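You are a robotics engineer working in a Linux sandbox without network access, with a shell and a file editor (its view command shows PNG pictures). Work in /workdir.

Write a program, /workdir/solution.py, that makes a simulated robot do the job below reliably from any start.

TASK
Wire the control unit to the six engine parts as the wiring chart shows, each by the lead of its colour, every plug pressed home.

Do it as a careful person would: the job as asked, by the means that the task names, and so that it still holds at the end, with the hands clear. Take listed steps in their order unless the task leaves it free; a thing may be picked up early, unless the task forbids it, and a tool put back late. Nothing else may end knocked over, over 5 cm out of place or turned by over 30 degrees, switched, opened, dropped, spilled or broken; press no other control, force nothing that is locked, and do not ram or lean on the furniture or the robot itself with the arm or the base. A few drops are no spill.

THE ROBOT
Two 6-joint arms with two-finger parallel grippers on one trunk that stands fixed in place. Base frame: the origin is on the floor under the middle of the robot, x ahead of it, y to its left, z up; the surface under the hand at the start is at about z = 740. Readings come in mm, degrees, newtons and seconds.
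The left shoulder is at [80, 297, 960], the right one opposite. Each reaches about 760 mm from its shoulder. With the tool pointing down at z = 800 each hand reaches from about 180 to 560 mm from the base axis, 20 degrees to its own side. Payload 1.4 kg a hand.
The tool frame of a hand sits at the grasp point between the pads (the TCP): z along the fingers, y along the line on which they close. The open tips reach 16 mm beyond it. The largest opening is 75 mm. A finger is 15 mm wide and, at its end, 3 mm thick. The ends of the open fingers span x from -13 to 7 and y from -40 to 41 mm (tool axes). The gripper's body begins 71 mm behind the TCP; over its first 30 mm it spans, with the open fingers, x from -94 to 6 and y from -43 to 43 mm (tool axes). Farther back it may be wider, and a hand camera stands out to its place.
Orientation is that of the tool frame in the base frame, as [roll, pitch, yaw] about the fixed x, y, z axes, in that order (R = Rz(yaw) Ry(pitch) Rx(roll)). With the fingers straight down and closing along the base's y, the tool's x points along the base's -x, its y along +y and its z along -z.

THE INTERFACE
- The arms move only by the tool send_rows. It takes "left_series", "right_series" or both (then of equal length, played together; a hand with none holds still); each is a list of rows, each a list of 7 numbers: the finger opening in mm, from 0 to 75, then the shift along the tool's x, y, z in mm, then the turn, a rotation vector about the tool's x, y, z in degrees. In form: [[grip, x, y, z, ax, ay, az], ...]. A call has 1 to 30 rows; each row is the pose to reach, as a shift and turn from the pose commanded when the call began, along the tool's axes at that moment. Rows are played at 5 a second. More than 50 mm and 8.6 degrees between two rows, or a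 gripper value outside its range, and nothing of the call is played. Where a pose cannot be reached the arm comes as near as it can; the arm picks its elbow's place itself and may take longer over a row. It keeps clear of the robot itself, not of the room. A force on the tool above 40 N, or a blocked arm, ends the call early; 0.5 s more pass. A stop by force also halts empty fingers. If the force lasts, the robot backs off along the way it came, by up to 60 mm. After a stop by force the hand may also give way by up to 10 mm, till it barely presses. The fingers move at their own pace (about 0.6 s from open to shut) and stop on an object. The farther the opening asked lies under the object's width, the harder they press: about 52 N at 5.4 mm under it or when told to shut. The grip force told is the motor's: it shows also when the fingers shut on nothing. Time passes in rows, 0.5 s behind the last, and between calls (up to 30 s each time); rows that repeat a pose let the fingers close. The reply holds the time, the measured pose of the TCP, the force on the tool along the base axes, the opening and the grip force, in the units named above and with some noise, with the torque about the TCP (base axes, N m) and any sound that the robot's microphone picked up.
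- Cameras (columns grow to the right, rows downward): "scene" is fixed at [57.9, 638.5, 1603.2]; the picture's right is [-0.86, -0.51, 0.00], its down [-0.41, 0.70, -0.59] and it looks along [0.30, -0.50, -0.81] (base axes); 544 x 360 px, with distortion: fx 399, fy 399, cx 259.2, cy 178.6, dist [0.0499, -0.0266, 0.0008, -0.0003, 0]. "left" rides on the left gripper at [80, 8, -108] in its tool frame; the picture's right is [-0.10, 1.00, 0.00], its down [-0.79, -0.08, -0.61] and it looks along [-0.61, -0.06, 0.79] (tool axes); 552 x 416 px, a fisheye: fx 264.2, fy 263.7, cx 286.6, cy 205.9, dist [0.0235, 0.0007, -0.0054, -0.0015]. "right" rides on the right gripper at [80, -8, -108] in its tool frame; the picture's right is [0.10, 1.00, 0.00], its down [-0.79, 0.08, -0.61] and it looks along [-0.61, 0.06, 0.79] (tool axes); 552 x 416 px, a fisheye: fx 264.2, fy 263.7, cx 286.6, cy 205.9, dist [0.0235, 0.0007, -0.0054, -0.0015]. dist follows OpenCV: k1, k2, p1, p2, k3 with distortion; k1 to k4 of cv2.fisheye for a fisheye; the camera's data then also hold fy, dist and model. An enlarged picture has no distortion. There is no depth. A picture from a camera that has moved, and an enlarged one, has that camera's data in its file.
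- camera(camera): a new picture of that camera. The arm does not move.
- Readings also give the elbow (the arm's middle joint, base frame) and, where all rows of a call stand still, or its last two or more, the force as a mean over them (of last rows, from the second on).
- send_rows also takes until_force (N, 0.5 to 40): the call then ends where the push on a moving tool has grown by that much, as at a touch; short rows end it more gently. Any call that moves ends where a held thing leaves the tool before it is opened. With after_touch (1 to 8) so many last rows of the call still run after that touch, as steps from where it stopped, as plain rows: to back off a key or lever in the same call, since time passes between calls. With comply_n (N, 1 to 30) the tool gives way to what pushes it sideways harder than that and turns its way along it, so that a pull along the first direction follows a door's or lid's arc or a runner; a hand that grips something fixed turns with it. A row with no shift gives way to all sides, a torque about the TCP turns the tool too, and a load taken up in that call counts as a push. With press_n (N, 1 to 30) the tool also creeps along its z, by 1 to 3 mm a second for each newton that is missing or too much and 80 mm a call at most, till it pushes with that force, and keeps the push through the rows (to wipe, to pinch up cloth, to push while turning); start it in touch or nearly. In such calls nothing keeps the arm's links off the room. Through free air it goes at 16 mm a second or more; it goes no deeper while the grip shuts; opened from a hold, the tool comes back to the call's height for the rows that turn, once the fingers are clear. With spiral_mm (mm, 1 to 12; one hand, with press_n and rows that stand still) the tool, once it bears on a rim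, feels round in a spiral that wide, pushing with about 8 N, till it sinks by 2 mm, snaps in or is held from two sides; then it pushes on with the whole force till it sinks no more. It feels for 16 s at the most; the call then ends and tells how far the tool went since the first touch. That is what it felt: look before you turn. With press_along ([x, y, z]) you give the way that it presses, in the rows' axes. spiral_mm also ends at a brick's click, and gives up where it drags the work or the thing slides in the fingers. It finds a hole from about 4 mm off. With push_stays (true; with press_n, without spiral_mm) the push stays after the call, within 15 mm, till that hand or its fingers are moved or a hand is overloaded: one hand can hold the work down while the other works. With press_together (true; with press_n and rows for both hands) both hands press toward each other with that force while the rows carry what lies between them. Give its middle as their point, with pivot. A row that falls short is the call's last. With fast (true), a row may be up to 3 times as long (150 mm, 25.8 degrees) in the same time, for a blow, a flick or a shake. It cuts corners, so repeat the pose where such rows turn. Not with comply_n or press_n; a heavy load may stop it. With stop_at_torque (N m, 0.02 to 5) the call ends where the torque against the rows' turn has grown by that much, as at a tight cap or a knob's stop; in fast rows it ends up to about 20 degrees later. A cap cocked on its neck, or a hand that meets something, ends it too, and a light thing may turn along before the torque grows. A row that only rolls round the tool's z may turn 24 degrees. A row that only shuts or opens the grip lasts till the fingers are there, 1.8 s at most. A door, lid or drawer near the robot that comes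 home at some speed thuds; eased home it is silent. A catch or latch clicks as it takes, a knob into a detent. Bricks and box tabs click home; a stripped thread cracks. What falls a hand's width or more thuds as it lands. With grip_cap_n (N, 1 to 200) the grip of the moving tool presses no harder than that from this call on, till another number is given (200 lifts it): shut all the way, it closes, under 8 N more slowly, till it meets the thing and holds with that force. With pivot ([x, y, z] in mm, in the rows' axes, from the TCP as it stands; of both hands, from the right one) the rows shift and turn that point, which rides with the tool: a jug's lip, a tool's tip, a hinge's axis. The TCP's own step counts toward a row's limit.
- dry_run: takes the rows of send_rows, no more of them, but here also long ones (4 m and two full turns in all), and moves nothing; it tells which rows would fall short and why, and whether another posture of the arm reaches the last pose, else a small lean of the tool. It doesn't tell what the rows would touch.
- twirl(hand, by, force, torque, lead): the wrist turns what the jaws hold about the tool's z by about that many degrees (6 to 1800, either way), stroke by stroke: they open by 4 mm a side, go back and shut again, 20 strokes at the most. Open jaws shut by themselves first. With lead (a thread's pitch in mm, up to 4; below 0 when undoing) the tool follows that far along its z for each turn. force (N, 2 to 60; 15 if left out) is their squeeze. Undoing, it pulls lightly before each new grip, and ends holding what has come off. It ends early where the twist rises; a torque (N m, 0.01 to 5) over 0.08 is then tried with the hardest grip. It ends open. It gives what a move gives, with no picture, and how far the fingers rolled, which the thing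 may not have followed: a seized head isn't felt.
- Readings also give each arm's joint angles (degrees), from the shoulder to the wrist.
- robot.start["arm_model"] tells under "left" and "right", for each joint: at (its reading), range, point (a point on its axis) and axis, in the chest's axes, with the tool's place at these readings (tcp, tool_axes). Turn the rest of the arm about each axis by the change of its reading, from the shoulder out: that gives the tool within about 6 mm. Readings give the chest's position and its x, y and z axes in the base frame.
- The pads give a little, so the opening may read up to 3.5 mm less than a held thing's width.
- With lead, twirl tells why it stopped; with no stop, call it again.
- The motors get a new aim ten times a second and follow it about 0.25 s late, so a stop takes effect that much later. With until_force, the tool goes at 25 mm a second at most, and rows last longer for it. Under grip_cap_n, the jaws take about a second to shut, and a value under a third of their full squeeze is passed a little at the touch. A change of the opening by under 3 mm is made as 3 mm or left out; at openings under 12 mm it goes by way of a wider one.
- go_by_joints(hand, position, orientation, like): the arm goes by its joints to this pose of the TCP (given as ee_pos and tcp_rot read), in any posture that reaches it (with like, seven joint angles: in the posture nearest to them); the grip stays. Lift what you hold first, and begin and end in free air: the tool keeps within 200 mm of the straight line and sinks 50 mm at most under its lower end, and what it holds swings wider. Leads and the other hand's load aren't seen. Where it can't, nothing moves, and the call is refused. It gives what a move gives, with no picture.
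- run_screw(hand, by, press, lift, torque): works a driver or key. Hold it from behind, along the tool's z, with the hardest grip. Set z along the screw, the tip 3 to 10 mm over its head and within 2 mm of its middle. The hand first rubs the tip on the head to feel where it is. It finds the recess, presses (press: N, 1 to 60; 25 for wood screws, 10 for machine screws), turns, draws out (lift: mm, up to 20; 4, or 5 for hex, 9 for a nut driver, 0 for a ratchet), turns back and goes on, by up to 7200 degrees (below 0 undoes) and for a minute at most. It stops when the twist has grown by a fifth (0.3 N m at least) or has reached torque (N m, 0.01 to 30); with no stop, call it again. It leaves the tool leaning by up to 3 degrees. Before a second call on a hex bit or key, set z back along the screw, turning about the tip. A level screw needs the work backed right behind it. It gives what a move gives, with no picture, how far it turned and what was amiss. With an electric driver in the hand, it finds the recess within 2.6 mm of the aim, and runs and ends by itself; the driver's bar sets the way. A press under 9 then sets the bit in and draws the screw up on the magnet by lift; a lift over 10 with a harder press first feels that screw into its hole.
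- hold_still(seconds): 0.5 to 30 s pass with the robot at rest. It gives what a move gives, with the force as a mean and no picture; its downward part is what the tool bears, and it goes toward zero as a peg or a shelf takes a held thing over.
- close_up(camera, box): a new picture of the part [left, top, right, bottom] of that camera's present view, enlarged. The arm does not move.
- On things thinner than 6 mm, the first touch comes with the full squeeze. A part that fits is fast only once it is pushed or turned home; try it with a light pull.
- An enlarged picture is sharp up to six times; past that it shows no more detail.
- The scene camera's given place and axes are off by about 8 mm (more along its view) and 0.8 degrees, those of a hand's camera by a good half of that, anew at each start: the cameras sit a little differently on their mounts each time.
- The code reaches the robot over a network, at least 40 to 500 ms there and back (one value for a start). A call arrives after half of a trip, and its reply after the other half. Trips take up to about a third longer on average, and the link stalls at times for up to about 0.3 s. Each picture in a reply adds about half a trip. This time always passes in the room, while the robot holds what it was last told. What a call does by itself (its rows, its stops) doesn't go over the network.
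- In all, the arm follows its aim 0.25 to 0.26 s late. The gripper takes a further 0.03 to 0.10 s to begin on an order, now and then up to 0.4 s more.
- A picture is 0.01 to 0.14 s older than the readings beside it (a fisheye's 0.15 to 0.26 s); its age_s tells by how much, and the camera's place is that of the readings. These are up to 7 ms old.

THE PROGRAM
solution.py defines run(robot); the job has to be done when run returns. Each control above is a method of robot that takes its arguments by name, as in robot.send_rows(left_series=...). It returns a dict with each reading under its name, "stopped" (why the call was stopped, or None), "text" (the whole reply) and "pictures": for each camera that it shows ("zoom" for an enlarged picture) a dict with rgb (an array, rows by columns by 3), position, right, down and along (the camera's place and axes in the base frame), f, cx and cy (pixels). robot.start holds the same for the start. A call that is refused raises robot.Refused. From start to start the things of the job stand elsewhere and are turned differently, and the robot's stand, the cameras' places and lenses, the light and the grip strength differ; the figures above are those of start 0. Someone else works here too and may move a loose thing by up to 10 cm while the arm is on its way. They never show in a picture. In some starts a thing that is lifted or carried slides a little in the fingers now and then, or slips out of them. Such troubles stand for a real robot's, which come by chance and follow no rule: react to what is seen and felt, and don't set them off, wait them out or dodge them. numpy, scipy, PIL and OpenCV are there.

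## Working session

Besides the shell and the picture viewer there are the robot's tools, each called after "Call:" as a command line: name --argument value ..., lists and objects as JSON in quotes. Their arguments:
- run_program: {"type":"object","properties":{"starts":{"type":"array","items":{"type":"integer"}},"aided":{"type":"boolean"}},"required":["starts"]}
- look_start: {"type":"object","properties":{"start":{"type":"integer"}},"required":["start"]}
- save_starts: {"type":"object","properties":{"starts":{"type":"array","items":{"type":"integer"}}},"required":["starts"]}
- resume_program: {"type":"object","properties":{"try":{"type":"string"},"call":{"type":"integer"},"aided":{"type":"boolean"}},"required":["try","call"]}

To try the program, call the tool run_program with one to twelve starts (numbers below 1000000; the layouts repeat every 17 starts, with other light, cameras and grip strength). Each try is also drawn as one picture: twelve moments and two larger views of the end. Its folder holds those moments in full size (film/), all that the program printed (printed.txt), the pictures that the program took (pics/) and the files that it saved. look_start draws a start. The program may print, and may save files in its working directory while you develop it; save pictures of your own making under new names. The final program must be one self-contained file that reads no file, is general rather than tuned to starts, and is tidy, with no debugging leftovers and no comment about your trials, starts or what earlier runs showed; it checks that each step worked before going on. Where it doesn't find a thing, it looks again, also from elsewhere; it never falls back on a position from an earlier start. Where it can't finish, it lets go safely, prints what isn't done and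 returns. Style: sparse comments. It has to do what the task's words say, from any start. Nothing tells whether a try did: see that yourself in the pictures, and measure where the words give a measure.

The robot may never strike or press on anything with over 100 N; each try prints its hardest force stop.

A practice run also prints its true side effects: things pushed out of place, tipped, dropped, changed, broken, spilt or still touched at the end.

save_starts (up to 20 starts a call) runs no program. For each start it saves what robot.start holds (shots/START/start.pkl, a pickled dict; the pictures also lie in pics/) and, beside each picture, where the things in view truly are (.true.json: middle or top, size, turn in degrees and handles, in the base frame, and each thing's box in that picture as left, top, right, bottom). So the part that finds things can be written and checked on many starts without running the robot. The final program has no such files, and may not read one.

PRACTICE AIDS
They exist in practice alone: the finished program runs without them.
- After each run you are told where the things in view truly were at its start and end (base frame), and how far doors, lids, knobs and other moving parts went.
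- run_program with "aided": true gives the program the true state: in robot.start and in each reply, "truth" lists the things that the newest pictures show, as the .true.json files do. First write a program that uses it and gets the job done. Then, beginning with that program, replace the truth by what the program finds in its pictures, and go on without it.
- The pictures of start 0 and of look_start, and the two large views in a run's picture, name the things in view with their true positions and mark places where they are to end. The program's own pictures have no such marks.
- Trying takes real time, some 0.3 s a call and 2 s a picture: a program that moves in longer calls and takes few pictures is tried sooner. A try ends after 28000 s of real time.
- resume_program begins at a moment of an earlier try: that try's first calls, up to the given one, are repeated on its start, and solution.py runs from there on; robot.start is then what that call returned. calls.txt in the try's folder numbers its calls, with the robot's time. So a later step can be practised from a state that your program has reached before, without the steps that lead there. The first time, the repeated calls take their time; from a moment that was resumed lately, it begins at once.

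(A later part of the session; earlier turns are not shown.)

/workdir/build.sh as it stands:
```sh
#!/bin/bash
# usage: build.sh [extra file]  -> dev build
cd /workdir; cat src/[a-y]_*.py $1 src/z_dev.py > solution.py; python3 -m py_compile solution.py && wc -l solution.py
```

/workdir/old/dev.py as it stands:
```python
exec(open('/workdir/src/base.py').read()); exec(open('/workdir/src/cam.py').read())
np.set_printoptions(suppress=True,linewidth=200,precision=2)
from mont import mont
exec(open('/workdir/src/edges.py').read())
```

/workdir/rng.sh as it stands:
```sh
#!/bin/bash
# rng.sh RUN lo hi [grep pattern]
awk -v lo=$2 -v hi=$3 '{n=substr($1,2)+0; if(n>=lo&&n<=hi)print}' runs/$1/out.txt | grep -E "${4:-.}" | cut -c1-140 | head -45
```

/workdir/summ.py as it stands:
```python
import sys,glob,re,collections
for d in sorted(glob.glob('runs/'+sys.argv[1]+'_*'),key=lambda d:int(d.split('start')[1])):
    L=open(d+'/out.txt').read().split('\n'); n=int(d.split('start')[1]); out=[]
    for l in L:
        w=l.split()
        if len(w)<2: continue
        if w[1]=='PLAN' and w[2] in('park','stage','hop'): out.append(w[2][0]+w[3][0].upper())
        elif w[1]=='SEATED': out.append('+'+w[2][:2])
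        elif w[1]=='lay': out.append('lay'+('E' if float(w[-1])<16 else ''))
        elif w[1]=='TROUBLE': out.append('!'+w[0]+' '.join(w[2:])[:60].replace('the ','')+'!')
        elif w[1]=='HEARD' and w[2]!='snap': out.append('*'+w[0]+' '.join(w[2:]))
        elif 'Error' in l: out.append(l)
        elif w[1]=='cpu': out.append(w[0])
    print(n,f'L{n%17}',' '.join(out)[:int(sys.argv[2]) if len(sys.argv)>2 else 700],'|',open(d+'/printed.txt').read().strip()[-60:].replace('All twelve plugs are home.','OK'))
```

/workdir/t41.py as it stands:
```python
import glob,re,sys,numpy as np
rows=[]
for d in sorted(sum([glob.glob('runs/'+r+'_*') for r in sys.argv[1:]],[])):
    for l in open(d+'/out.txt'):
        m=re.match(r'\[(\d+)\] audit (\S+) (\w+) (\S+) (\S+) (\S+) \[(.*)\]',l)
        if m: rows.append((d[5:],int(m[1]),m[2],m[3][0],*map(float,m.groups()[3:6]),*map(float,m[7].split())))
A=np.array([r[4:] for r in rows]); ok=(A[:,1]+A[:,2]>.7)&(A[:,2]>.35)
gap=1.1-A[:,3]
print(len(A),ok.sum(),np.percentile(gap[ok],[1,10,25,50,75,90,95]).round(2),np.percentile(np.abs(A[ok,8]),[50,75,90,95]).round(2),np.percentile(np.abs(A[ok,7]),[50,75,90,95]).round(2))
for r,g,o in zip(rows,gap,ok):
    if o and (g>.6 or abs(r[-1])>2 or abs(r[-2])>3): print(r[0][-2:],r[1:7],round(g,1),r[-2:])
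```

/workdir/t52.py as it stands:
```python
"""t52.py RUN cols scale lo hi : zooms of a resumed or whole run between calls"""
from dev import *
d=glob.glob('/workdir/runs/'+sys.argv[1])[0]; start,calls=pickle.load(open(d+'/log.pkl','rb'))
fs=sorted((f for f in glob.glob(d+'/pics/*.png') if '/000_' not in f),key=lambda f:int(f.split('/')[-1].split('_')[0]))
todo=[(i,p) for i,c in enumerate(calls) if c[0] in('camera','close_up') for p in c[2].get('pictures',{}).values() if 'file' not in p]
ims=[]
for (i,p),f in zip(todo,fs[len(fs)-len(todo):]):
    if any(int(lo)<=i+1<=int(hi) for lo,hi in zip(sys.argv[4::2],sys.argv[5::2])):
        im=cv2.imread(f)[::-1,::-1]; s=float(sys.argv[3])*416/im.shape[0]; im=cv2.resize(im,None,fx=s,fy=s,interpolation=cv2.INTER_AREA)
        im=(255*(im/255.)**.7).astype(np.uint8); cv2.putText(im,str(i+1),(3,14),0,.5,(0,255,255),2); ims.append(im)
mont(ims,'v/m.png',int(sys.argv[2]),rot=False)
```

Call:
resume_program --try "042_start69" --call 1047

```text
start 69: the program ran to its end; ended at 1701 s after 35 calls; force stops 0; side effects: none; picture: runs/044_start69/film.png
truly, at the start (base frame, mm): blue lead middle [426.0, -221.0, 743.0]; blue plug middle [454.0, -94.0, 747.0], turned -23.0 degrees; blue plug middle [497.0, -112.0, 747.0], turned -23.0 degrees; red lead middle [497.0, 116.0, 743.0]; red plug middle [442.0, 234.0, 747.0], turned 15.0 degrees; red plug middle [486.0, 246.0, 747.0], turned 15.0 degrees; yellow lead middle [295.0, -236.0, 743.0]; yellow plug middle [320.0, -108.0, 747.0], turned -22.0 degrees; yellow plug middle [363.0, -125.0, 747.0], turned -22.0 degrees; green lead middle [410.0, 472.0, 745.0]; green plug middle [323.0, 376.0, 747.0], turned 147.0 degrees; green plug middle [360.0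, 352.0, 748.0], turned 146.0 degrees; orange lead middle [247.0, 114.0, 741.0]; orange plug middle [287.0, -10.0, 747.0], turned -152.0 degrees; orange plug middle [327.0, 11.0, 747.0], turned -152.0 degrees; white lead middle [379.0, 466.0, 744.0]
truly, at the end (base frame, mm): blue lead middle [423.0, 321.0, 765.0]; blue plug middle [529.0, 240.0, 788.0], turned -90.0 degrees; blue plug middle [529.0, 406.0, 788.0], turned -90.0 degrees; red lead middle [430.0, 352.0, 765.0]; red plug middle [529.0, 502.0, 788.0], turned -90.0 degrees; red plug middle [529.0, 200.0, 788.0], turned -91.0 degrees; yellow lead middle [411.0, 62.0, 764.0]; yellow plug middle [529.0, 160.0, 788.0], turned -90.0 degrees; yellow plug middle [529.0, -36.0, 788.0], turned -91.0 degrees; green lead middle [414.0, 224.0, 760.0]; green plug middle [529.0, 120.0, 788.0], turned -90.0 degrees; green plug middle [529.0, 316.0, 788.0], turned -89.0 degrees; orange lead middle [373.0, -144.0, 745.0]; orange plug middle [522.0, -137.0, 749.0], turned -69.0 degrees; orange plug middle [451.0, -169.0, 749.0], turned -126.0 degrees; white lead middle [408.0, -36.0, 764.0]
Not done: orange plug in socket 5, orange plug in socket THROTTLE.
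```

```bash
cd /workdir; ./rng.sh 044_start69 1040 1300 'PLAN|TROUBLE|HEARD|SEATED|lay|grip|lag|again|press|best|held'
```

```text
[1066] again 19.0 [-0.69  1.51 -0.  ]
[1066] TROUBLE unplug 5
[1067] press -0.0 [-2.96 -3.07 -0.2 ] [ 8.8 -3.7 -0.3] False
[1068] press -2.5 [-1.91  0.2  -1.44] [ 8.3 -0.9 -0.6] False
[1069] press -5.0 [-1.19 -0.4   0.12] [11.5 -1.5  0. ] False
[1070] HEARD pop
[1070] press -7.5 [-66.39  10.99 -18.47] [-2.6  1.1  2.2] False
[1072] held 0.44 0.8 0.81 [ 5.98 -0.76 -1.02 -0.4  -1.26  0.63] 19.0
[1072] lay [ -85. -315.] [-29.44   0.    -0.  ] 19.0
```

```bash
cd /workdir && ./build.sh
```

```text
2376 solution.py
```

Call:
run_program --starts '[181,155,86,111,97,74,76,81,82,84,85,112]'

```text
start 181: the program ran to its end; ended at 2157 s after 1328 calls; force stops 0; side effects: none; picture: runs/045_start181/film.png
truly, at the start (base frame, mm): blue lead middle [486.0, -127.0, 781.0]; blue plug middle [438.0, -32.0, 747.0], turned 29.0 degrees; blue plug middle [478.0, -10.0, 747.0], turned 29.0 degrees; red lead middle [387.0, -37.0, 743.0]; red plug middle [397.0, 93.0, 747.0], turned -14.0 degrees; red plug middle [442.0, 81.0, 747.0], turned -14.0 degrees; yellow lead middle [332.0, -221.0, 743.0]; yellow plug middle [259.0, -113.0, 747.0], turned 24.0 degrees; yellow plug middle [301.0, -94.0, 747.0], turned 24.0 degrees; green lead middle [313.0, 415.0, 743.0]; green plug middle [252.0, 300.0, 747.0], turned 162.0 degrees; green plug middle [296.0, 286.0, 747.0], turned 162.0 degrees; orange lead middle [270.0, 162.0, 743.0]; orange plug middle [263.0, 32.0, 747.0], turned -173.0 degrees; orange plug middle [308.0, 38.0, 747.0], turned -173.0 degrees; white lead middle [467.0, 362.0, 769.0]
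truly, at the end (base frame, mm): blue lead middle [384.0, 258.0, 780.0]; blue plug middle [479.0, 356.0, 788.0], turned 90.0 degrees; blue plug middle [479.0, 190.0, 788.0], turned 89.0 degrees; red lead middle [382.0, 302.0, 762.0]; red plug middle [479.0, 452.0, 788.0], turned -90.0 degrees; red plug middle [479.0, 150.0, 788.0], turned -90.0 degrees; yellow lead middle [380.0, 8.0, 767.0]; yellow plug middle [479.0, -85.0, 788.0], turned -92.0 degrees; yellow plug middle [479.0, 110.0, 788.0], turned -90.0 degrees; green lead middle [380.0, 169.0, 765.0]; green plug middle [479.0, 266.0, 788.0], turned -90.0 degrees; green plug middle [479.0, 70.0, 788.0], turned -90.0 degrees; orange lead middle [403.0, -117.0, 780.0]; orange plug middle [479.0, 30.0, 788.0], turned -90.0 degrees; orange plug middle [479.0, -272.0, 788.0], turned -90.0 degrees; white lead middle [361.0, -79.0, 763.0]
All twelve plugs are home.

start 155: the program ran to its end; ended at 2377 s after 1397 calls; force stops 0; side effects: none; picture: runs/045_start155/film.png
truly, at the start (base frame, mm): blue lead middle [473.0, -142.0, 772.0]; blue plug middle [431.0, -33.0, 747.0], turned 13.0 degrees; blue plug middle [475.0, -21.0, 747.0], turned 14.0 degrees; red lead middle [400.0, 77.0, 743.0]; red plug middle [325.0, 183.0, 747.0], turned 25.0 degrees; red plug middle [367.0, 203.0, 747.0], turned 25.0 degrees; yellow lead middle [369.0, -155.0, 743.0]; yellow plug middle [326.0, -32.0, 747.0], turned 9.0 degrees; yellow plug middle [372.0, -25.0, 747.0], turned 9.0 degrees; green lead middle [294.0, 451.0, 743.0]; green plug middle [255.0, 327.0, 747.0], turned 173.0 degrees; green plug middle [301.0, 321.0, 747.0], turned 173.0 degrees; orange lead middle [219.0, 244.0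, 743.0]; orange plug middle [230.0, 114.0, 747.0], turned -165.0 degrees; orange plug middle [274.0, 126.0, 747.0], turned -165.0 degrees; white lead middle [463.0, 422.0, 743.0]
truly, at the end (base frame, mm): blue lead middle [371.0, 336.0, 764.0]; blue plug middle [479.0, 240.0, 788.0], turned -90.0 degrees; blue plug middle [479.0, 406.0, 788.0], turned 90.0 degrees; red lead middle [381.0, 352.0, 764.0]; red plug middle [479.0, 502.0, 788.0], turned -90.0 degrees; red plug middle [479.0, 200.0, 788.0], turned -90.0 degrees; yellow lead middle [362.0, 64.0, 763.0]; yellow plug middle [479.0, 160.0, 788.0], turned -90.0 degrees; yellow plug middle [479.0, -36.0, 788.0], turned -91.0 degrees; green lead middle [379.0, 217.0, 770.0]; green plug middle [479.0, 120.0, 788.0], turned 90.0 degrees; green plug middle [479.0, 316.0, 788.0], turned 90.0 degrees; orange lead middle [409.0, -74.0, 780.0]; orange plug middle [479.0, -221.0, 788.0], turned 89.0 degrees; orange plug middle [479.0, 80.0, 788.0], turned -90.0 degrees; white lead middle [360.0, -39.0, 761.0]
All twelve plugs are home.

start 86: the program ran to its end; ended at 1744 s after 1071 calls; force stops 0; side effects: none; picture: runs/045_start86/film.png
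truly, at the start (base frame, mm): blue lead middle [426.0, -221.0, 743.0]; blue plug middle [454.0, -94.0, 747.0], turned -23.0 degrees; blue plug middle [497.0, -112.0, 747.0], turned -23.0 degrees; red lead middle [497.0, 116.0, 743.0]; red plug middle [442.0, 234.0, 747.0], turned 15.0 degrees; red plug middle [486.0, 246.0, 747.0], turned 15.0 degrees; yellow lead middle [295.0, -236.0, 743.0]; yellow plug middle [320.0, -108.0, 747.0], turned -22.0 degrees; yellow plug middle [363.0, -125.0, 747.0], turned -22.0 degrees; green lead middle [410.0, 472.0, 745.0]; green plug middle [323.0, 376.0, 747.0], turned 147.0 degrees; green plug middle [360.0, 352.0, 748.0], turned 146.0 degrees; orange lead middle [247.0, 114.0, 741.0]; orange plug middle [287.0, -10.0, 747.0], turned -152.0 degrees; orange plug middle [327.0, 11.0, 747.0], turned -152.0 degrees; white lead middle [379.0, 466.0, 744.0]
truly, at the end (base frame, mm): blue lead middle [422.0, 321.0, 766.0]; blue plug middle [529.0, 240.0, 788.0], turned -90.0 degrees; blue plug middle [529.0, 406.0, 788.0], turned -90.0 degrees; red lead middle [461.0, 357.0, 767.0]; red plug middle [529.0, 200.0, 788.0], turned -90.0 degrees; red plug middle [529.0, 502.0, 788.0], turned -89.0 degrees; yellow lead middle [411.0, 62.0, 764.0]; yellow plug middle [529.0, 160.0, 787.0], turned -90.0 degrees; yellow plug middle [529.0, -36.0, 788.0], turned -90.0 degrees; green lead middle [412.0, 220.0, 764.0]; green plug middle [529.0, 120.0, 788.0], turned -90.0 degrees; green plug middle [529.0, 316.0, 788.0], turned -90.0 degrees; orange lead middle [443.0, -73.0, 777.0]; orange plug middle [529.0, -222.0, 788.0], turned 90.0 degrees; orange plug middle [529.0, 80.0, 788.0], turned 91.0 degrees; white lead middle [408.0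, -33.0, 765.0]
All twelve plugs are home.

start 111: the program ran to its end; ended at 1650 s after 933 calls; force stops 0; side effects: none; picture: runs/045_start111/film.png
truly, at the start (base frame, mm): blue lead middle [471.0, -254.0, 743.0]; blue plug middle [436.0, -134.0, 747.0], turned 16.0 degrees; blue plug middle [481.0, -122.0, 747.0], turned 16.0 degrees; red lead middle [450.0, 15.0, 743.0]; red plug middle [386.0, 126.0, 747.0], turned 24.0 degrees; red plug middle [428.0, 145.0, 747.0], turned 24.0 degrees; yellow lead middle [264.0, -300.0, 743.0]; yellow plug middle [248.0, -171.0, 747.0], turned -3.0 degrees; yellow plug middle [294.0, -174.0, 747.0], turned -3.0 degrees; green lead middle [294.0, 395.0, 744.0]; green plug middle [235.0, 292.0, 747.0], turned 169.0 degrees; green plug middle [277.0, 256.0, 747.0], turned 169.0 degrees; orange lead middle [345.0, 19.0, 743.0]; orange plug middle [287.0, -95.0, 747.0], turned 160.0 degrees; orange plug middle [330.0, -111.0, 747.0], turned 160.0 degrees; white lead middle [357.0, 398.0, 744.0]
truly, at the end (base frame, mm): blue lead middle [359.0, 228.0, 763.0]; blue plug middle [479.0, 306.0, 788.0], turned -90.0 degrees; blue plug middle [479.0, 140.0, 788.0], turned -90.0 degrees; red lead middle [383.0, 247.0, 763.0]; red plug middle [479.0, 402.0, 788.0], turned -90.0 degrees; red plug middle [479.0, 100.0, 788.0], turned -90.0 degrees; yellow lead middle [361.0, -36.0, 765.0]; yellow plug middle [479.0, 60.0, 788.0], turned -90.0 degrees; yellow plug middle [479.0, -136.0, 788.0], turned -90.0 degrees; green lead middle [362.0, 118.0, 764.0]; green plug middle [479.0, 20.0, 788.0], turned -91.0 degrees; green plug middle [479.0, 216.0, 788.0], turned -90.0 degrees; orange lead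 middle [381.0, -167.0, 771.0]; orange plug middle [479.0, -322.0, 787.0], turned -90.0 degrees; orange plug middle [479.0, -21.0, 788.0], turned -89.0 degrees; white lead middle [359.0, -131.0, 766.0]
All twelve plugs are home.

start 97: the program ran to its end; ended at 1487 s after 945 calls; force stops 0; side effects: none; picture: runs/045_start97/film.png
truly, at the start (base frame, mm): blue lead middle [459.0, -252.0, 743.0]; blue plug middle [480.0, -124.0, 747.0], turned -20.0 degrees; blue plug middle [523.0, -139.0, 747.0], turned -20.0 degrees; red lead middle [482.0, -54.0, 743.0]; red plug middle [486.0, 52.0, 747.0], turned 21.0 degrees; red plug middle [529.0, 68.0, 747.0], turned 21.0 degrees; yellow lead middle [370.0, -322.0, 743.0]; yellow plug middle [303.0, -211.0, 747.0], turned 21.0 degrees; yellow plug middle [346.0, -194.0, 747.0], turned 21.0 degrees; green lead middle [280.0, 345.0, 743.0]; green plug middle [297.0, 216.0, 747.0], turned -162.0 degrees; green plug middle [341.0, 230.0, 747.0], turned -162.0 degrees; orange lead middle [328.0, 116.0, 743.0]; orange plug middle [286.0, -5.0, 747.0], turned -170.0 degrees; orange plug middle [331.0, 3.0, 747.0], turned -170.0 degrees; white lead middle [481.0, 296.0, 743.0]
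truly, at the end (base frame, mm): blue lead middle [422.0, 220.0, 766.0]; blue plug middle [529.0, 140.0, 788.0], turned -90.0 degrees; blue plug middle [529.0, 306.0, 788.0], turned -90.0 degrees; red lead middle [433.0, 257.0, 765.0]; red plug middle [529.0, 402.0, 788.0], turned -89.0 degrees; red plug middle [529.0, 101.0, 788.0], turned -91.0 degrees; yellow lead middle [412.0, -38.0, 764.0]; yellow plug middle [529.0, 60.0, 788.0], turned -90.0 degrees; yellow plug middle [529.0, -136.0, 788.0], turned -90.0 degrees; green lead middle [412.0, 119.0, 765.0]; green plug middle [529.0, 20.0, 788.0], turned -90.0 degrees; green plug middle [529.0, 216.0, 788.0], turned -90.0 degrees; orange lead middle [437.0, -163.0, 772.0]; orange plug middle [529.0, -322.0, 787.0], turned -90.0 degrees; orange plug middle [529.0, -20.0, 789.0], turned -89.0 degrees; white lead middle [408.0, -138.0, 765.0]
All twelve plugs are home.

start 74: the program ran to its end; ended at 1448 s after 904 calls; force stops 0; side effects: none; picture: runs/045_start74/film.png
truly, at the start (base frame, mm): blue lead middle [388.0, -392.0, 743.0]; blue plug middle [431.0, -268.0, 747.0], turned -28.0 degrees; blue plug middle [469.0, -292.0, 747.0], turned -24.0 degrees; red lead middle [492.0, -120.0, 743.0]; red plug middle [414.0, -18.0, 747.0], turned 32.0 degrees; red plug middle [453.0, 6.0, 747.0], turned 32.0 degrees; yellow lead middle [364.0, -359.0, 746.0]; yellow plug middle [318.0, -234.0, 747.0], turned 8.0 degrees; yellow plug middle [367.0, -233.0, 747.0], turned 14.0 degrees; green lead middle [320.0, 284.0, 743.0]; green plug middle [282.0, 160.0, 747.0], turned 173.0 degrees; green plug middle [327.0, 155.0, 747.0], turned 173.0 degrees; orange lead middle [360.0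, -16.0, 743.0]; orange plug middle [291.0, -125.0, 747.0], turned 154.0 degrees; orange plug middle [333.0, -145.0, 747.0], turned 154.0 degrees; white lead middle [524.0, 306.0, 743.0]
truly, at the end (base frame, mm): blue lead middle [409.0, 172.0, 765.0]; blue plug middle [529.0, 256.0, 788.0], turned -90.0 degrees; blue plug middle [529.0, 90.0, 788.0], turned -91.0 degrees; red lead middle [430.0, 203.0, 765.0]; red plug middle [529.0, 352.0, 788.0], turned -90.0 degrees; red plug middle [529.0, 50.0, 788.0], turned -91.0 degrees; yellow lead middle [411.0, -88.0, 765.0]; yellow plug middle [529.0, 10.0, 788.0], turned -89.0 degrees; yellow plug middle [529.0, -186.0, 788.0], turned -90.0 degrees; green lead middle [412.0, 70.0, 765.0]; green plug middle [529.0, -30.0, 788.0], turned -90.0 degrees; green plug middle [529.0, 166.0, 788.0], turned -90.0 degrees; orange lead middle [429.0, -221.0, 775.0]; orange plug middle [529.0, -70.0, 788.0], turned 90.0 degrees; orange plug middle [529.0, -372.0, 788.0], turned 90.0 degrees; white lead middle [410.0, -204.0, 765.0]
All twelve plugs are home.

start 76: the program ran to its end; ended at 2198 s after 1335 calls; force stops 1, the hardest at 40 N; side effects: none; picture: runs/045_start76/film.png
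truly, at the start (base frame, mm): blue lead middle [406.0, -219.0, 743.0]; blue plug middle [414.0, -89.0, 747.0], turned -14.0 degrees; blue plug middle [459.0, -100.0, 747.0], turned -14.0 degrees; red lead middle [338.0, 121.0, 743.0]; red plug middle [374.0, 246.0, 747.0], turned -25.0 degrees; red plug middle [416.0, 225.0, 747.0], turned -27.0 degrees; yellow lead middle [269.0, -250.0, 743.0]; yellow plug middle [256.0, -121.0, 747.0], turned -5.0 degrees; yellow plug middle [302.0, -124.0, 747.0], turned -5.0 degrees; green lead middle [230.0, 474.0, 743.0]; green plug middle [244.0, 344.0, 747.0], turned -164.0 degrees; green plug middle [288.0, 357.0, 747.0], turned -164.0 degrees; orange lead middle [334.0, 134.0, 743.0]; orange plug middle [262.0, 27.0, 747.0], turned 160.0 degrees; orange plug middle [304.0, 6.0, 747.0], turned 156.0 degrees; white lead middle [465.0, 481.0, 743.0]
truly, at the end (base frame, mm): blue lead middle [373.0, 317.0, 766.0]; blue plug middle [479.0, 240.0, 788.0], turned -90.0 degrees; blue plug middle [479.0, 406.0, 788.0], turned -90.0 degrees; red lead middle [387.0, 361.0, 765.0]; red plug middle [479.0, 502.0, 787.0], turned -90.0 degrees; red plug middle [479.0, 200.0, 788.0], turned 89.0 degrees; yellow lead middle [361.0, 63.0, 764.0]; yellow plug middle [479.0, 160.0, 788.0], turned -90.0 degrees; yellow plug middle [479.0, -36.0, 788.0], turned -90.0 degrees; green lead middle [362.0, 220.0, 764.0]; green plug middle [479.0, 120.0, 788.0], turned -90.0 degrees; green plug middle [479.0, 316.0, 788.0], turned -90.0 degrees; orange lead middle [377.0, -70.0, 772.0]; orange plug middle [479.0, -222.0, 788.0], turned -90.0 degrees; orange plug middle [479.0, 80.0, 788.0], turned -89.0 degrees; white lead middle [358.0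, -42.0, 764.0]
All twelve plugs are home.

start 81: the program ran to its end; ended at 1486 s after 925 calls; force stops 0; side effects: none; picture: runs/045_start81/film.png
truly, at the start (base frame, mm): blue lead middle [450.0, -157.0, 743.0]; blue plug middle [403.0, -36.0, 747.0], turned 11.0 degrees; blue plug middle [448.0, -27.0, 747.0], turned 11.0 degrees; red lead middle [508.0, 73.0, 743.0]; red plug middle [459.0, 193.0, 747.0], turned 12.0 degrees; red plug middle [504.0, 203.0, 747.0], turned 12.0 degrees; yellow lead middle [313.0, -121.0, 743.0]; yellow plug middle [299.0, 8.0, 747.0], turned -4.0 degrees; yellow plug middle [345.0, 5.0, 747.0], turned -4.0 degrees; green lead middle [270.0, 525.0, 743.0]; green plug middle [290.0, 397.0, 747.0], turned -161.0 degrees; green plug middle [334.0, 412.0, 747.0], turned -161.0 degrees; orange lead middle [330.0, 321.0, 743.0]; orange plug middle [306.0, 222.0, 747.0], turned 173.0 degrees; orange plug middle [352.0, 216.0, 747.0], turned 173.0 degrees; white lead middle [520.0, 485.0, 743.0]
truly, at the end (base frame, mm): blue lead middle [427.0, 382.0, 765.0]; blue plug middle [529.0, 290.0, 788.0], turned -90.0 degrees; blue plug middle [529.0, 456.0, 788.0], turned -90.0 degrees; red lead middle [459.0, 403.0, 766.0]; red plug middle [529.0, 250.0, 788.0], turned -90.0 degrees; red plug middle [529.0, 552.0, 788.0], turned -90.0 degrees; yellow lead middle [414.0, 114.0, 764.0]; yellow plug middle [529.0, 210.0, 788.0], turned -90.0 degrees; yellow plug middle [529.0, 14.0, 788.0], turned -90.0 degrees; green lead middle [412.0, 269.0, 764.0]; green plug middle [529.0, 170.0, 788.0], turned -90.0 degrees; green plug middle [529.0, 366.0, 788.0], turned -90.0 degrees; orange lead middle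 [450.0, -21.0, 780.0]; orange plug middle [529.0, -172.0, 788.0], turned 90.0 degrees; orange plug middle [529.0, 130.0, 787.0], turned 90.0 degrees; white lead middle [416.0, 22.0, 773.0]
All twelve plugs are home.

start 82: the program ran to its end; ended at 1513 s after 874 calls; force stops 0; side effects: none; picture: runs/045_start82/film.png
truly, at the start (base frame, mm): blue lead middle [414.0, -264.0, 743.0]; blue plug middle [438.0, -136.0, 747.0], turned -20.0 degrees; blue plug middle [481.0, -152.0, 747.0], turned -20.0 degrees; red lead middle [457.0, 75.0, 743.0]; red plug middle [436.0, 203.0, 747.0], turned -1.0 degrees; red plug middle [482.0, 203.0, 747.0], turned -1.0 degrees; yellow lead middle [315.0, -166.0, 743.0]; yellow plug middle [320.0, -37.0, 747.0], turned -12.0 degrees; yellow plug middle [365.0, -46.0, 747.0], turned -12.0 degrees; green lead middle [239.0, 488.0, 743.0]; green plug middle [231.0, 358.0, 747.0], turned -173.0 degrees; green plug middle [277.0, 364.0, 747.0], turned -173.0 degrees; orange lead middle [293.0, 182.0, 743.0]; orange plug middle [234.0, 66.0, 747.0], turned 163.0 degrees; orange plug middle [278.0, 53.0, 747.0], turned 163.0 degrees; white lead middle [434.0, 409.0, 743.0]
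truly, at the end (base frame, mm): blue lead middle [359.0, 328.0, 764.0]; blue plug middle [479.0, 406.0, 788.0], turned -90.0 degrees; blue plug middle [479.0, 240.0, 788.0], turned -90.0 degrees; red lead middle [381.0, 351.0, 767.0]; red plug middle [479.0, 502.0, 788.0], turned -89.0 degrees; red plug middle [479.0, 200.0, 788.0], turned -91.0 degrees; yellow lead middle [361.0, 62.0, 765.0]; yellow plug middle [479.0, 160.0, 788.0], turned -90.0 degrees; yellow plug middle [479.0, -36.0, 788.0], turned -90.0 degrees; green lead middle [362.0, 220.0, 765.0]; green plug middle [479.0, 120.0, 788.0], turned -90.0 degrees; green plug middle [479.0, 316.0, 788.0], turned -90.0 degrees; orange lead middle [378.0, -70.0, 770.0]; orange plug middle [479.0, -222.0, 788.0], turned -91.0 degrees; orange plug middle [479.0, 80.0, 788.0], turned -89.0 degrees; white lead middle [371.0, -39.0, 769.0]
All twelve plugs are home.

start 84: the program ran to its end; ended at 1696 s after 1067 calls; force stops 0; side effects: none; picture: runs/045_start84/film.png
truly, at the start (base frame, mm): blue lead middle [394.0, -216.0, 743.0]; blue plug middle [346.0, -94.0, 747.0], turned 11.0 degrees; blue plug middle [392.0, -86.0, 747.0], turned 11.0 degrees; red lead middle [348.0, 79.0, 743.0]; red plug middle [321.0, 208.0, 747.0], turned -3.0 degrees; red plug middle [367.0, 206.0, 747.0], turned -3.0 degrees; yellow lead middle [315.0, -152.0, 743.0]; yellow plug middle [276.0, -30.0, 747.0], turned 12.0 degrees; yellow plug middle [321.0, -20.0, 747.0], turned 12.0 degrees; green lead middle [258.0, 471.0, 743.0]; green plug middle [258.0, 341.0, 747.0], turned -170.0 degrees; green plug middle [303.0, 349.0, 747.0], turned -170.0 degrees; orange lead middle [278.0,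 186.0, 743.0]; orange plug middle [240.0, 64.0, 747.0], turned 168.0 degrees; orange plug middle [285.0, 54.0, 747.0], turned 168.0 degrees; white lead middle [462.0, 447.0, 743.0]
truly, at the end (base frame, mm): blue lead middle [374.0, 325.0, 765.0]; blue plug middle [479.0, 240.0, 788.0], turned -90.0 degrees; blue plug middle [479.0, 406.0, 788.0], turned -90.0 degrees; red lead middle [380.0, 348.0, 765.0]; red plug middle [479.0, 502.0, 788.0], turned -90.0 degrees; red plug middle [479.0, 200.0, 788.0], turned -90.0 degrees; yellow lead middle [361.0, 58.0, 768.0]; yellow plug middle [479.0, -35.0, 788.0], turned 88.0 degrees; yellow plug middle [479.0, 160.0, 788.0], turned 90.0 degrees; green lead middle [362.0, 220.0, 764.0]; green plug middle [479.0, 120.0, 788.0], turned -90.0 degrees; green plug middle [479.0, 316.0, 788.0], turned -90.0 degrees; orange lead middle [377.0, -72.0, 773.0]; orange plug middle [479.0, -222.0, 788.0], turned -90.0 degrees; orange plug middle [479.0, 79.0, 788.0], turned -89.0 degrees; white lead middle [358.0, -47.0, 767.0]
All twelve plugs are home.

start 85: the program ran to its end; ended at 1667 s after 947 calls; force stops 0; side effects: none; picture: runs/045_start85/film.png
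truly, at the start (base frame, mm): blue lead middle [372.0, -159.0, 743.0]; blue plug middle [356.0, -31.0, 747.0], turned -3.0 degrees; blue plug middle [402.0, -33.0, 747.0], turned -3.0 degrees; red lead middle [444.0, 46.0, 743.0]; red plug middle [372.0, 155.0, 747.0], turned 23.0 degrees; red plug middle [414.0, 173.0, 747.0], turned 23.0 degrees; yellow lead middle [289.0, -153.0, 743.0]; yellow plug middle [265.0, -25.0, 747.0], turned 0.0 degrees; yellow plug middle [311.0, -25.0, 747.0], turned 0.0 degrees; green lead middle [248.0, 459.0, 743.0]; green plug middle [246.0, 329.0, 747.0], turned -171.0 degrees; green plug middle [291.0, 336.0, 747.0], turned -171.0 degrees; orange lead middle [279.0, 235.0, 743.0]; orange plug middle [258.0, 128.0, 747.0], turned 170.0 degrees; orange plug middle [304.0, 120.0, 747.0], turned 170.0 degrees; white lead middle [377.0, 429.0, 743.0]
truly, at the end (base frame, mm): blue lead middle [374.0, 315.0, 770.0]; blue plug middle [479.0, 240.0, 788.0], turned -90.0 degrees; blue plug middle [479.0, 406.0, 788.0], turned -90.0 degrees; red lead middle [403.0, 352.0, 773.0]; red plug middle [479.0, 200.0, 788.0], turned -91.0 degrees; red plug middle [479.0, 502.0, 788.0], turned -90.0 degrees; yellow lead middle [361.0, 63.0, 764.0]; yellow plug middle [479.0, 160.0, 788.0], turned -90.0 degrees; yellow plug middle [479.0, -36.0, 788.0], turned -90.0 degrees; green lead middle [362.0, 220.0, 766.0]; green plug middle [479.0, 120.0, 788.0], turned -90.0 degrees; green plug middle [479.0, 316.0, 788.0], turned -90.0 degrees; orange lead middle [381.0, -73.0, 770.0]; orange plug middle [479.0, -222.0, 788.0], turned -91.0 degrees; orange plug middle [479.0, 80.0, 788.0], turned -89.0 degrees; white lead middle [358.0, -37.0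, 763.0]
All twelve plugs are home.

start 112: the program ran to its end; ended at 2247 s after 1226 calls; force stops 0; side effects: none; picture: runs/045_start112/film.png
truly, at the start (base frame, mm): blue lead middle [377.0, -283.0, 746.0]; blue plug middle [414.0, -159.0, 751.0], turned -26.0 degrees; blue plug middle [444.0, -173.0, 747.0], turned -22.0 degrees; red lead middle [407.0, -4.0, 764.0]; red plug middle [399.0, 106.0, 747.0], turned -30.0 degrees; red plug middle [439.0, 83.0, 747.0], turned -30.0 degrees; yellow lead middle [397.0, -202.0, 743.0]; yellow plug middle [375.0, -74.0, 747.0], turned -4.0 degrees; yellow plug middle [422.0, -75.0, 747.0], turned -1.0 degrees; green lead middle [390.0, 431.0, 743.0]; green plug middle [319.0, 322.0, 747.0], turned 157.0 degrees; green plug middle [361.0, 304.0, 747.0], turned 157.0 degrees; orange lead middle [363.0, 136.0, 743.0]; orange plug middle [304.0, 20.0, 747.0], turned 163.0 degrees; orange plug middle [348.0, 7.0, 747.0], turned 163.0 degrees; white lead middle [478.0, 424.0, 743.0]
truly, at the end (base frame, mm): blue lead middle [423.0, 272.0, 767.0]; blue plug middle [529.0, 190.0, 788.0], turned -90.0 degrees; blue plug middle [529.0, 356.0, 789.0], turned -90.0 degrees; red lead middle [435.0, 297.0, 773.0]; red plug middle [529.0, 452.0, 788.0], turned -90.0 degrees; red plug middle [529.0, 150.0, 788.0], turned -90.0 degrees; yellow lead middle [411.0, 12.0, 765.0]; yellow plug middle [529.0, 110.0, 788.0], turned -90.0 degrees; yellow plug middle [529.0, -86.0, 788.0], turned -90.0 degrees; green lead middle [412.0, 174.0, 765.0]; green plug middle [529.0, 70.0, 788.0], turned -90.0 degrees; green plug middle [529.0, 266.0, 788.0], turned -90.0 degrees; orange lead middle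 [427.0, -123.0, 775.0]; orange plug middle [529.0, 30.0, 788.0], turned 90.0 degrees; orange plug middle [529.0, -272.0, 788.0], turned 90.0 degrees; white lead middle [408.0, -91.0, 766.0]
All twelve plugs are home.
```

```bash
cd /workdir && cp -r src old/src045 && python3 summ.py 045 1200; python3 t41.py 045 | tail -5
```

```text
74 L6 hO pO pW sR +2 +PE pY sB +AI +1 hW pW sG +OX +4 sY +CR +3 sW +6 +CO sO +TH +5 [904] | OK
76 L8 pW hO ![80]fingers did not get orange cable alone! sR ![181]audit 2 2.06! +2 +PE hO pO sB sB +1 +AI hW pW sG +OX +4 pO hO pO pO sY +CR +3 pO pO sW ![1020]fingers do not get down beside white plug! ![1038]fingers do not get down beside white plug! ![1053]fingers do not get down beside white plug! sW +6 +CO sO +TH +5 ![1319]audit PEDAL 0.89! [1335] | OK
81 L13 hO pO pW sR +2 +PE sB +1 +AI hW pW sG +OX +4 sY +CR +3 sW +CO sW +6 sO +TH +5 [925] | OK
82 L14 hO pO pW sR +2 +PE sB +1 +AI hW pW sG +OX +4 sY +CR +3 sW +CO +6 sO +5 +TH ![858]audit PEDAL 1.91! [874] | OK
84 L16 hO pO pW pY sR +2 +PE hB sB +1 +AI hW pW sG +OX +4 sY +3 +CR sW +6 ![844]white plug does not go into socket COIL! lay +CO sO +TH +5 [1067] | OK
85 L0 hO pO pW sR +PE +2 sB +1 sB +AI hW pW sG +OX +4 sY +CR +3 sW +CO +6 sO +TH +5 [947] | OK
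86 L1 hO pO pG pW sR +PE +2 pW *[302]pop ![313]audit: not home 2 None! +2 sB +1 +AI hW pW sG +OX +4 sY +CR +3 sW +6 +CO sO ![887]fingers do not get down beside orange plug! ![905]fingers do not get down beside orange plug! ![920]fingers do not get down beside orange plug! sO +TH +5 [1071] | OK
97 L12 hO pO pW sR +2 +PE sB +1 +AI hW pW sG +OX +4 sY +CR +3 sW +6 +CO sO +TH ![809]fingers do not get down beside orange plug! ![852]orange plug does not sit in fingers! lay +5 ![906]audit THROTTLE 0.97! [945] | OK
111 L9 pO pW pG sR +2 sR +PE sB +AI +1 hW pW sG +OX +4 sY +CR +3 sW +6 +CO sO +5 +TH ![893]audit THROTTLE 2.21! [933] | OK
112 L10 pW pG sR +2 ![192]audit: not home PEDAL None! ![216]no loose red plug in sight! ![240]no loose red plug in sight! ![264]no loose red plug in sight! ![288]no loose red plug in sight! ![312]no loose red plug in sight! ![336]no loose red plug in sight! ![343]unplug 2! *[347]pop lay hO pO pG sR +2 +PE sB ![654]audit 1 2.77! +1 +AI hW pW sG +OX +4 sY +CR +3 sW +6 +CO sO +TH ![1161]draw [-27.5 -47.63 5. ]! +5 [1226] | OK
155 L2 pW ![47]fingers did not get white cable alone! pW pB sR +PE +2 ![246]no way to move blue lead! layE +AI ![360]blue plug is not held squarely! ![384]blue plug does not sit in fingers! layE +1 pO pO hO pO hW pW sG +4 sG +OX sY ![844]left arm stopped short: out of reach! ![846]in recover left arm stopped short: out of reach! ![848]in recover left arm stopped short: out of reach! sY +3 +CR sW +CO ![1030]draw [-47.63 -27.5 5. ]! ![1047]draw [-27.5 -47.63 5. ]! +6 sO +TH ![1170]draw [-47.63 27.5 5. ]! ![1183]fingers do not get down beside orange plug! sO *[1212]pop ![1223]audit: not home THROTTLE None! ![1316]audit THROTTLE 1.52! +TH +5 [1397] | OK
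181 L11 hO pO pW pW sR +2 +PE hB pY sB hB sB +1 +AI hW pW sG +4 +OX hW pW sY ![934]yellow plug does not go into socket CRANK! lay +3 +CR sW +6 +CO sO +TH ![1258]draw [-27.5 -47.63 5. ]! +5 [1328] | OK
84 (1046, 'CRANK', 'r', 0.76, 0.68, 0.71) 0.5 (-0.3, -2.16)
97 (902, 'THROTTLE', 'r', 0.7, 0.65, 0.57) 1.3 (-0.14, -0.3)
97 (904, 'THROTTLE', 'r', 0.8, 0.65, 0.62) 1.0 (-1.21, -0.66)
97 (906, 'THROTTLE', 'r', 0.93, 0.69, 0.58) 1.0 (-0.3, -0.86)
97 (943, 'PEDAL', 'l', 0.73, 0.63, 0.61) 0.2 (1.09, 2.09)
```

```bash
cd /workdir && ./rng.sh 045_start112 120 250 'PLAN|TROUBLE|HEARD|SEATED|lay|inspect|legs red|best'; python3 t52.py 045_start112 4 0.8 112 125 160 185
```

```text
[137] inspect red 0.64 0.78 [388.12 174.68 746.13] [43.85 -3.27 -0.3 ]
[138] inspect red 0.56 0.89 [240.46 127.81 744.35] [88.96 -1.15 -4.01]
[138] best 3.3 2
[138] PLAN red [-149.41   86.77] 43.85 left (31 False 0) 2 3.3
[140] inspect red 0.58 0.99 [386.88 174.34 748.83] [ 48.72 -10.72  -1.22]
[143] inspect red 0.61 0.88 [388.49 175.78 748.83] [ 48.8  -10.57  -1.46]
[168] HEARD snap
[170] SEATED 2
[192] TROUBLE audit: not home PEDAL None
[205] best inf None
[216] legs red ()
[216] TROUBLE no loose red plug in sight
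[229] best inf None
[240] legs red ()
[240] TROUBLE no loose red plug in sight
```

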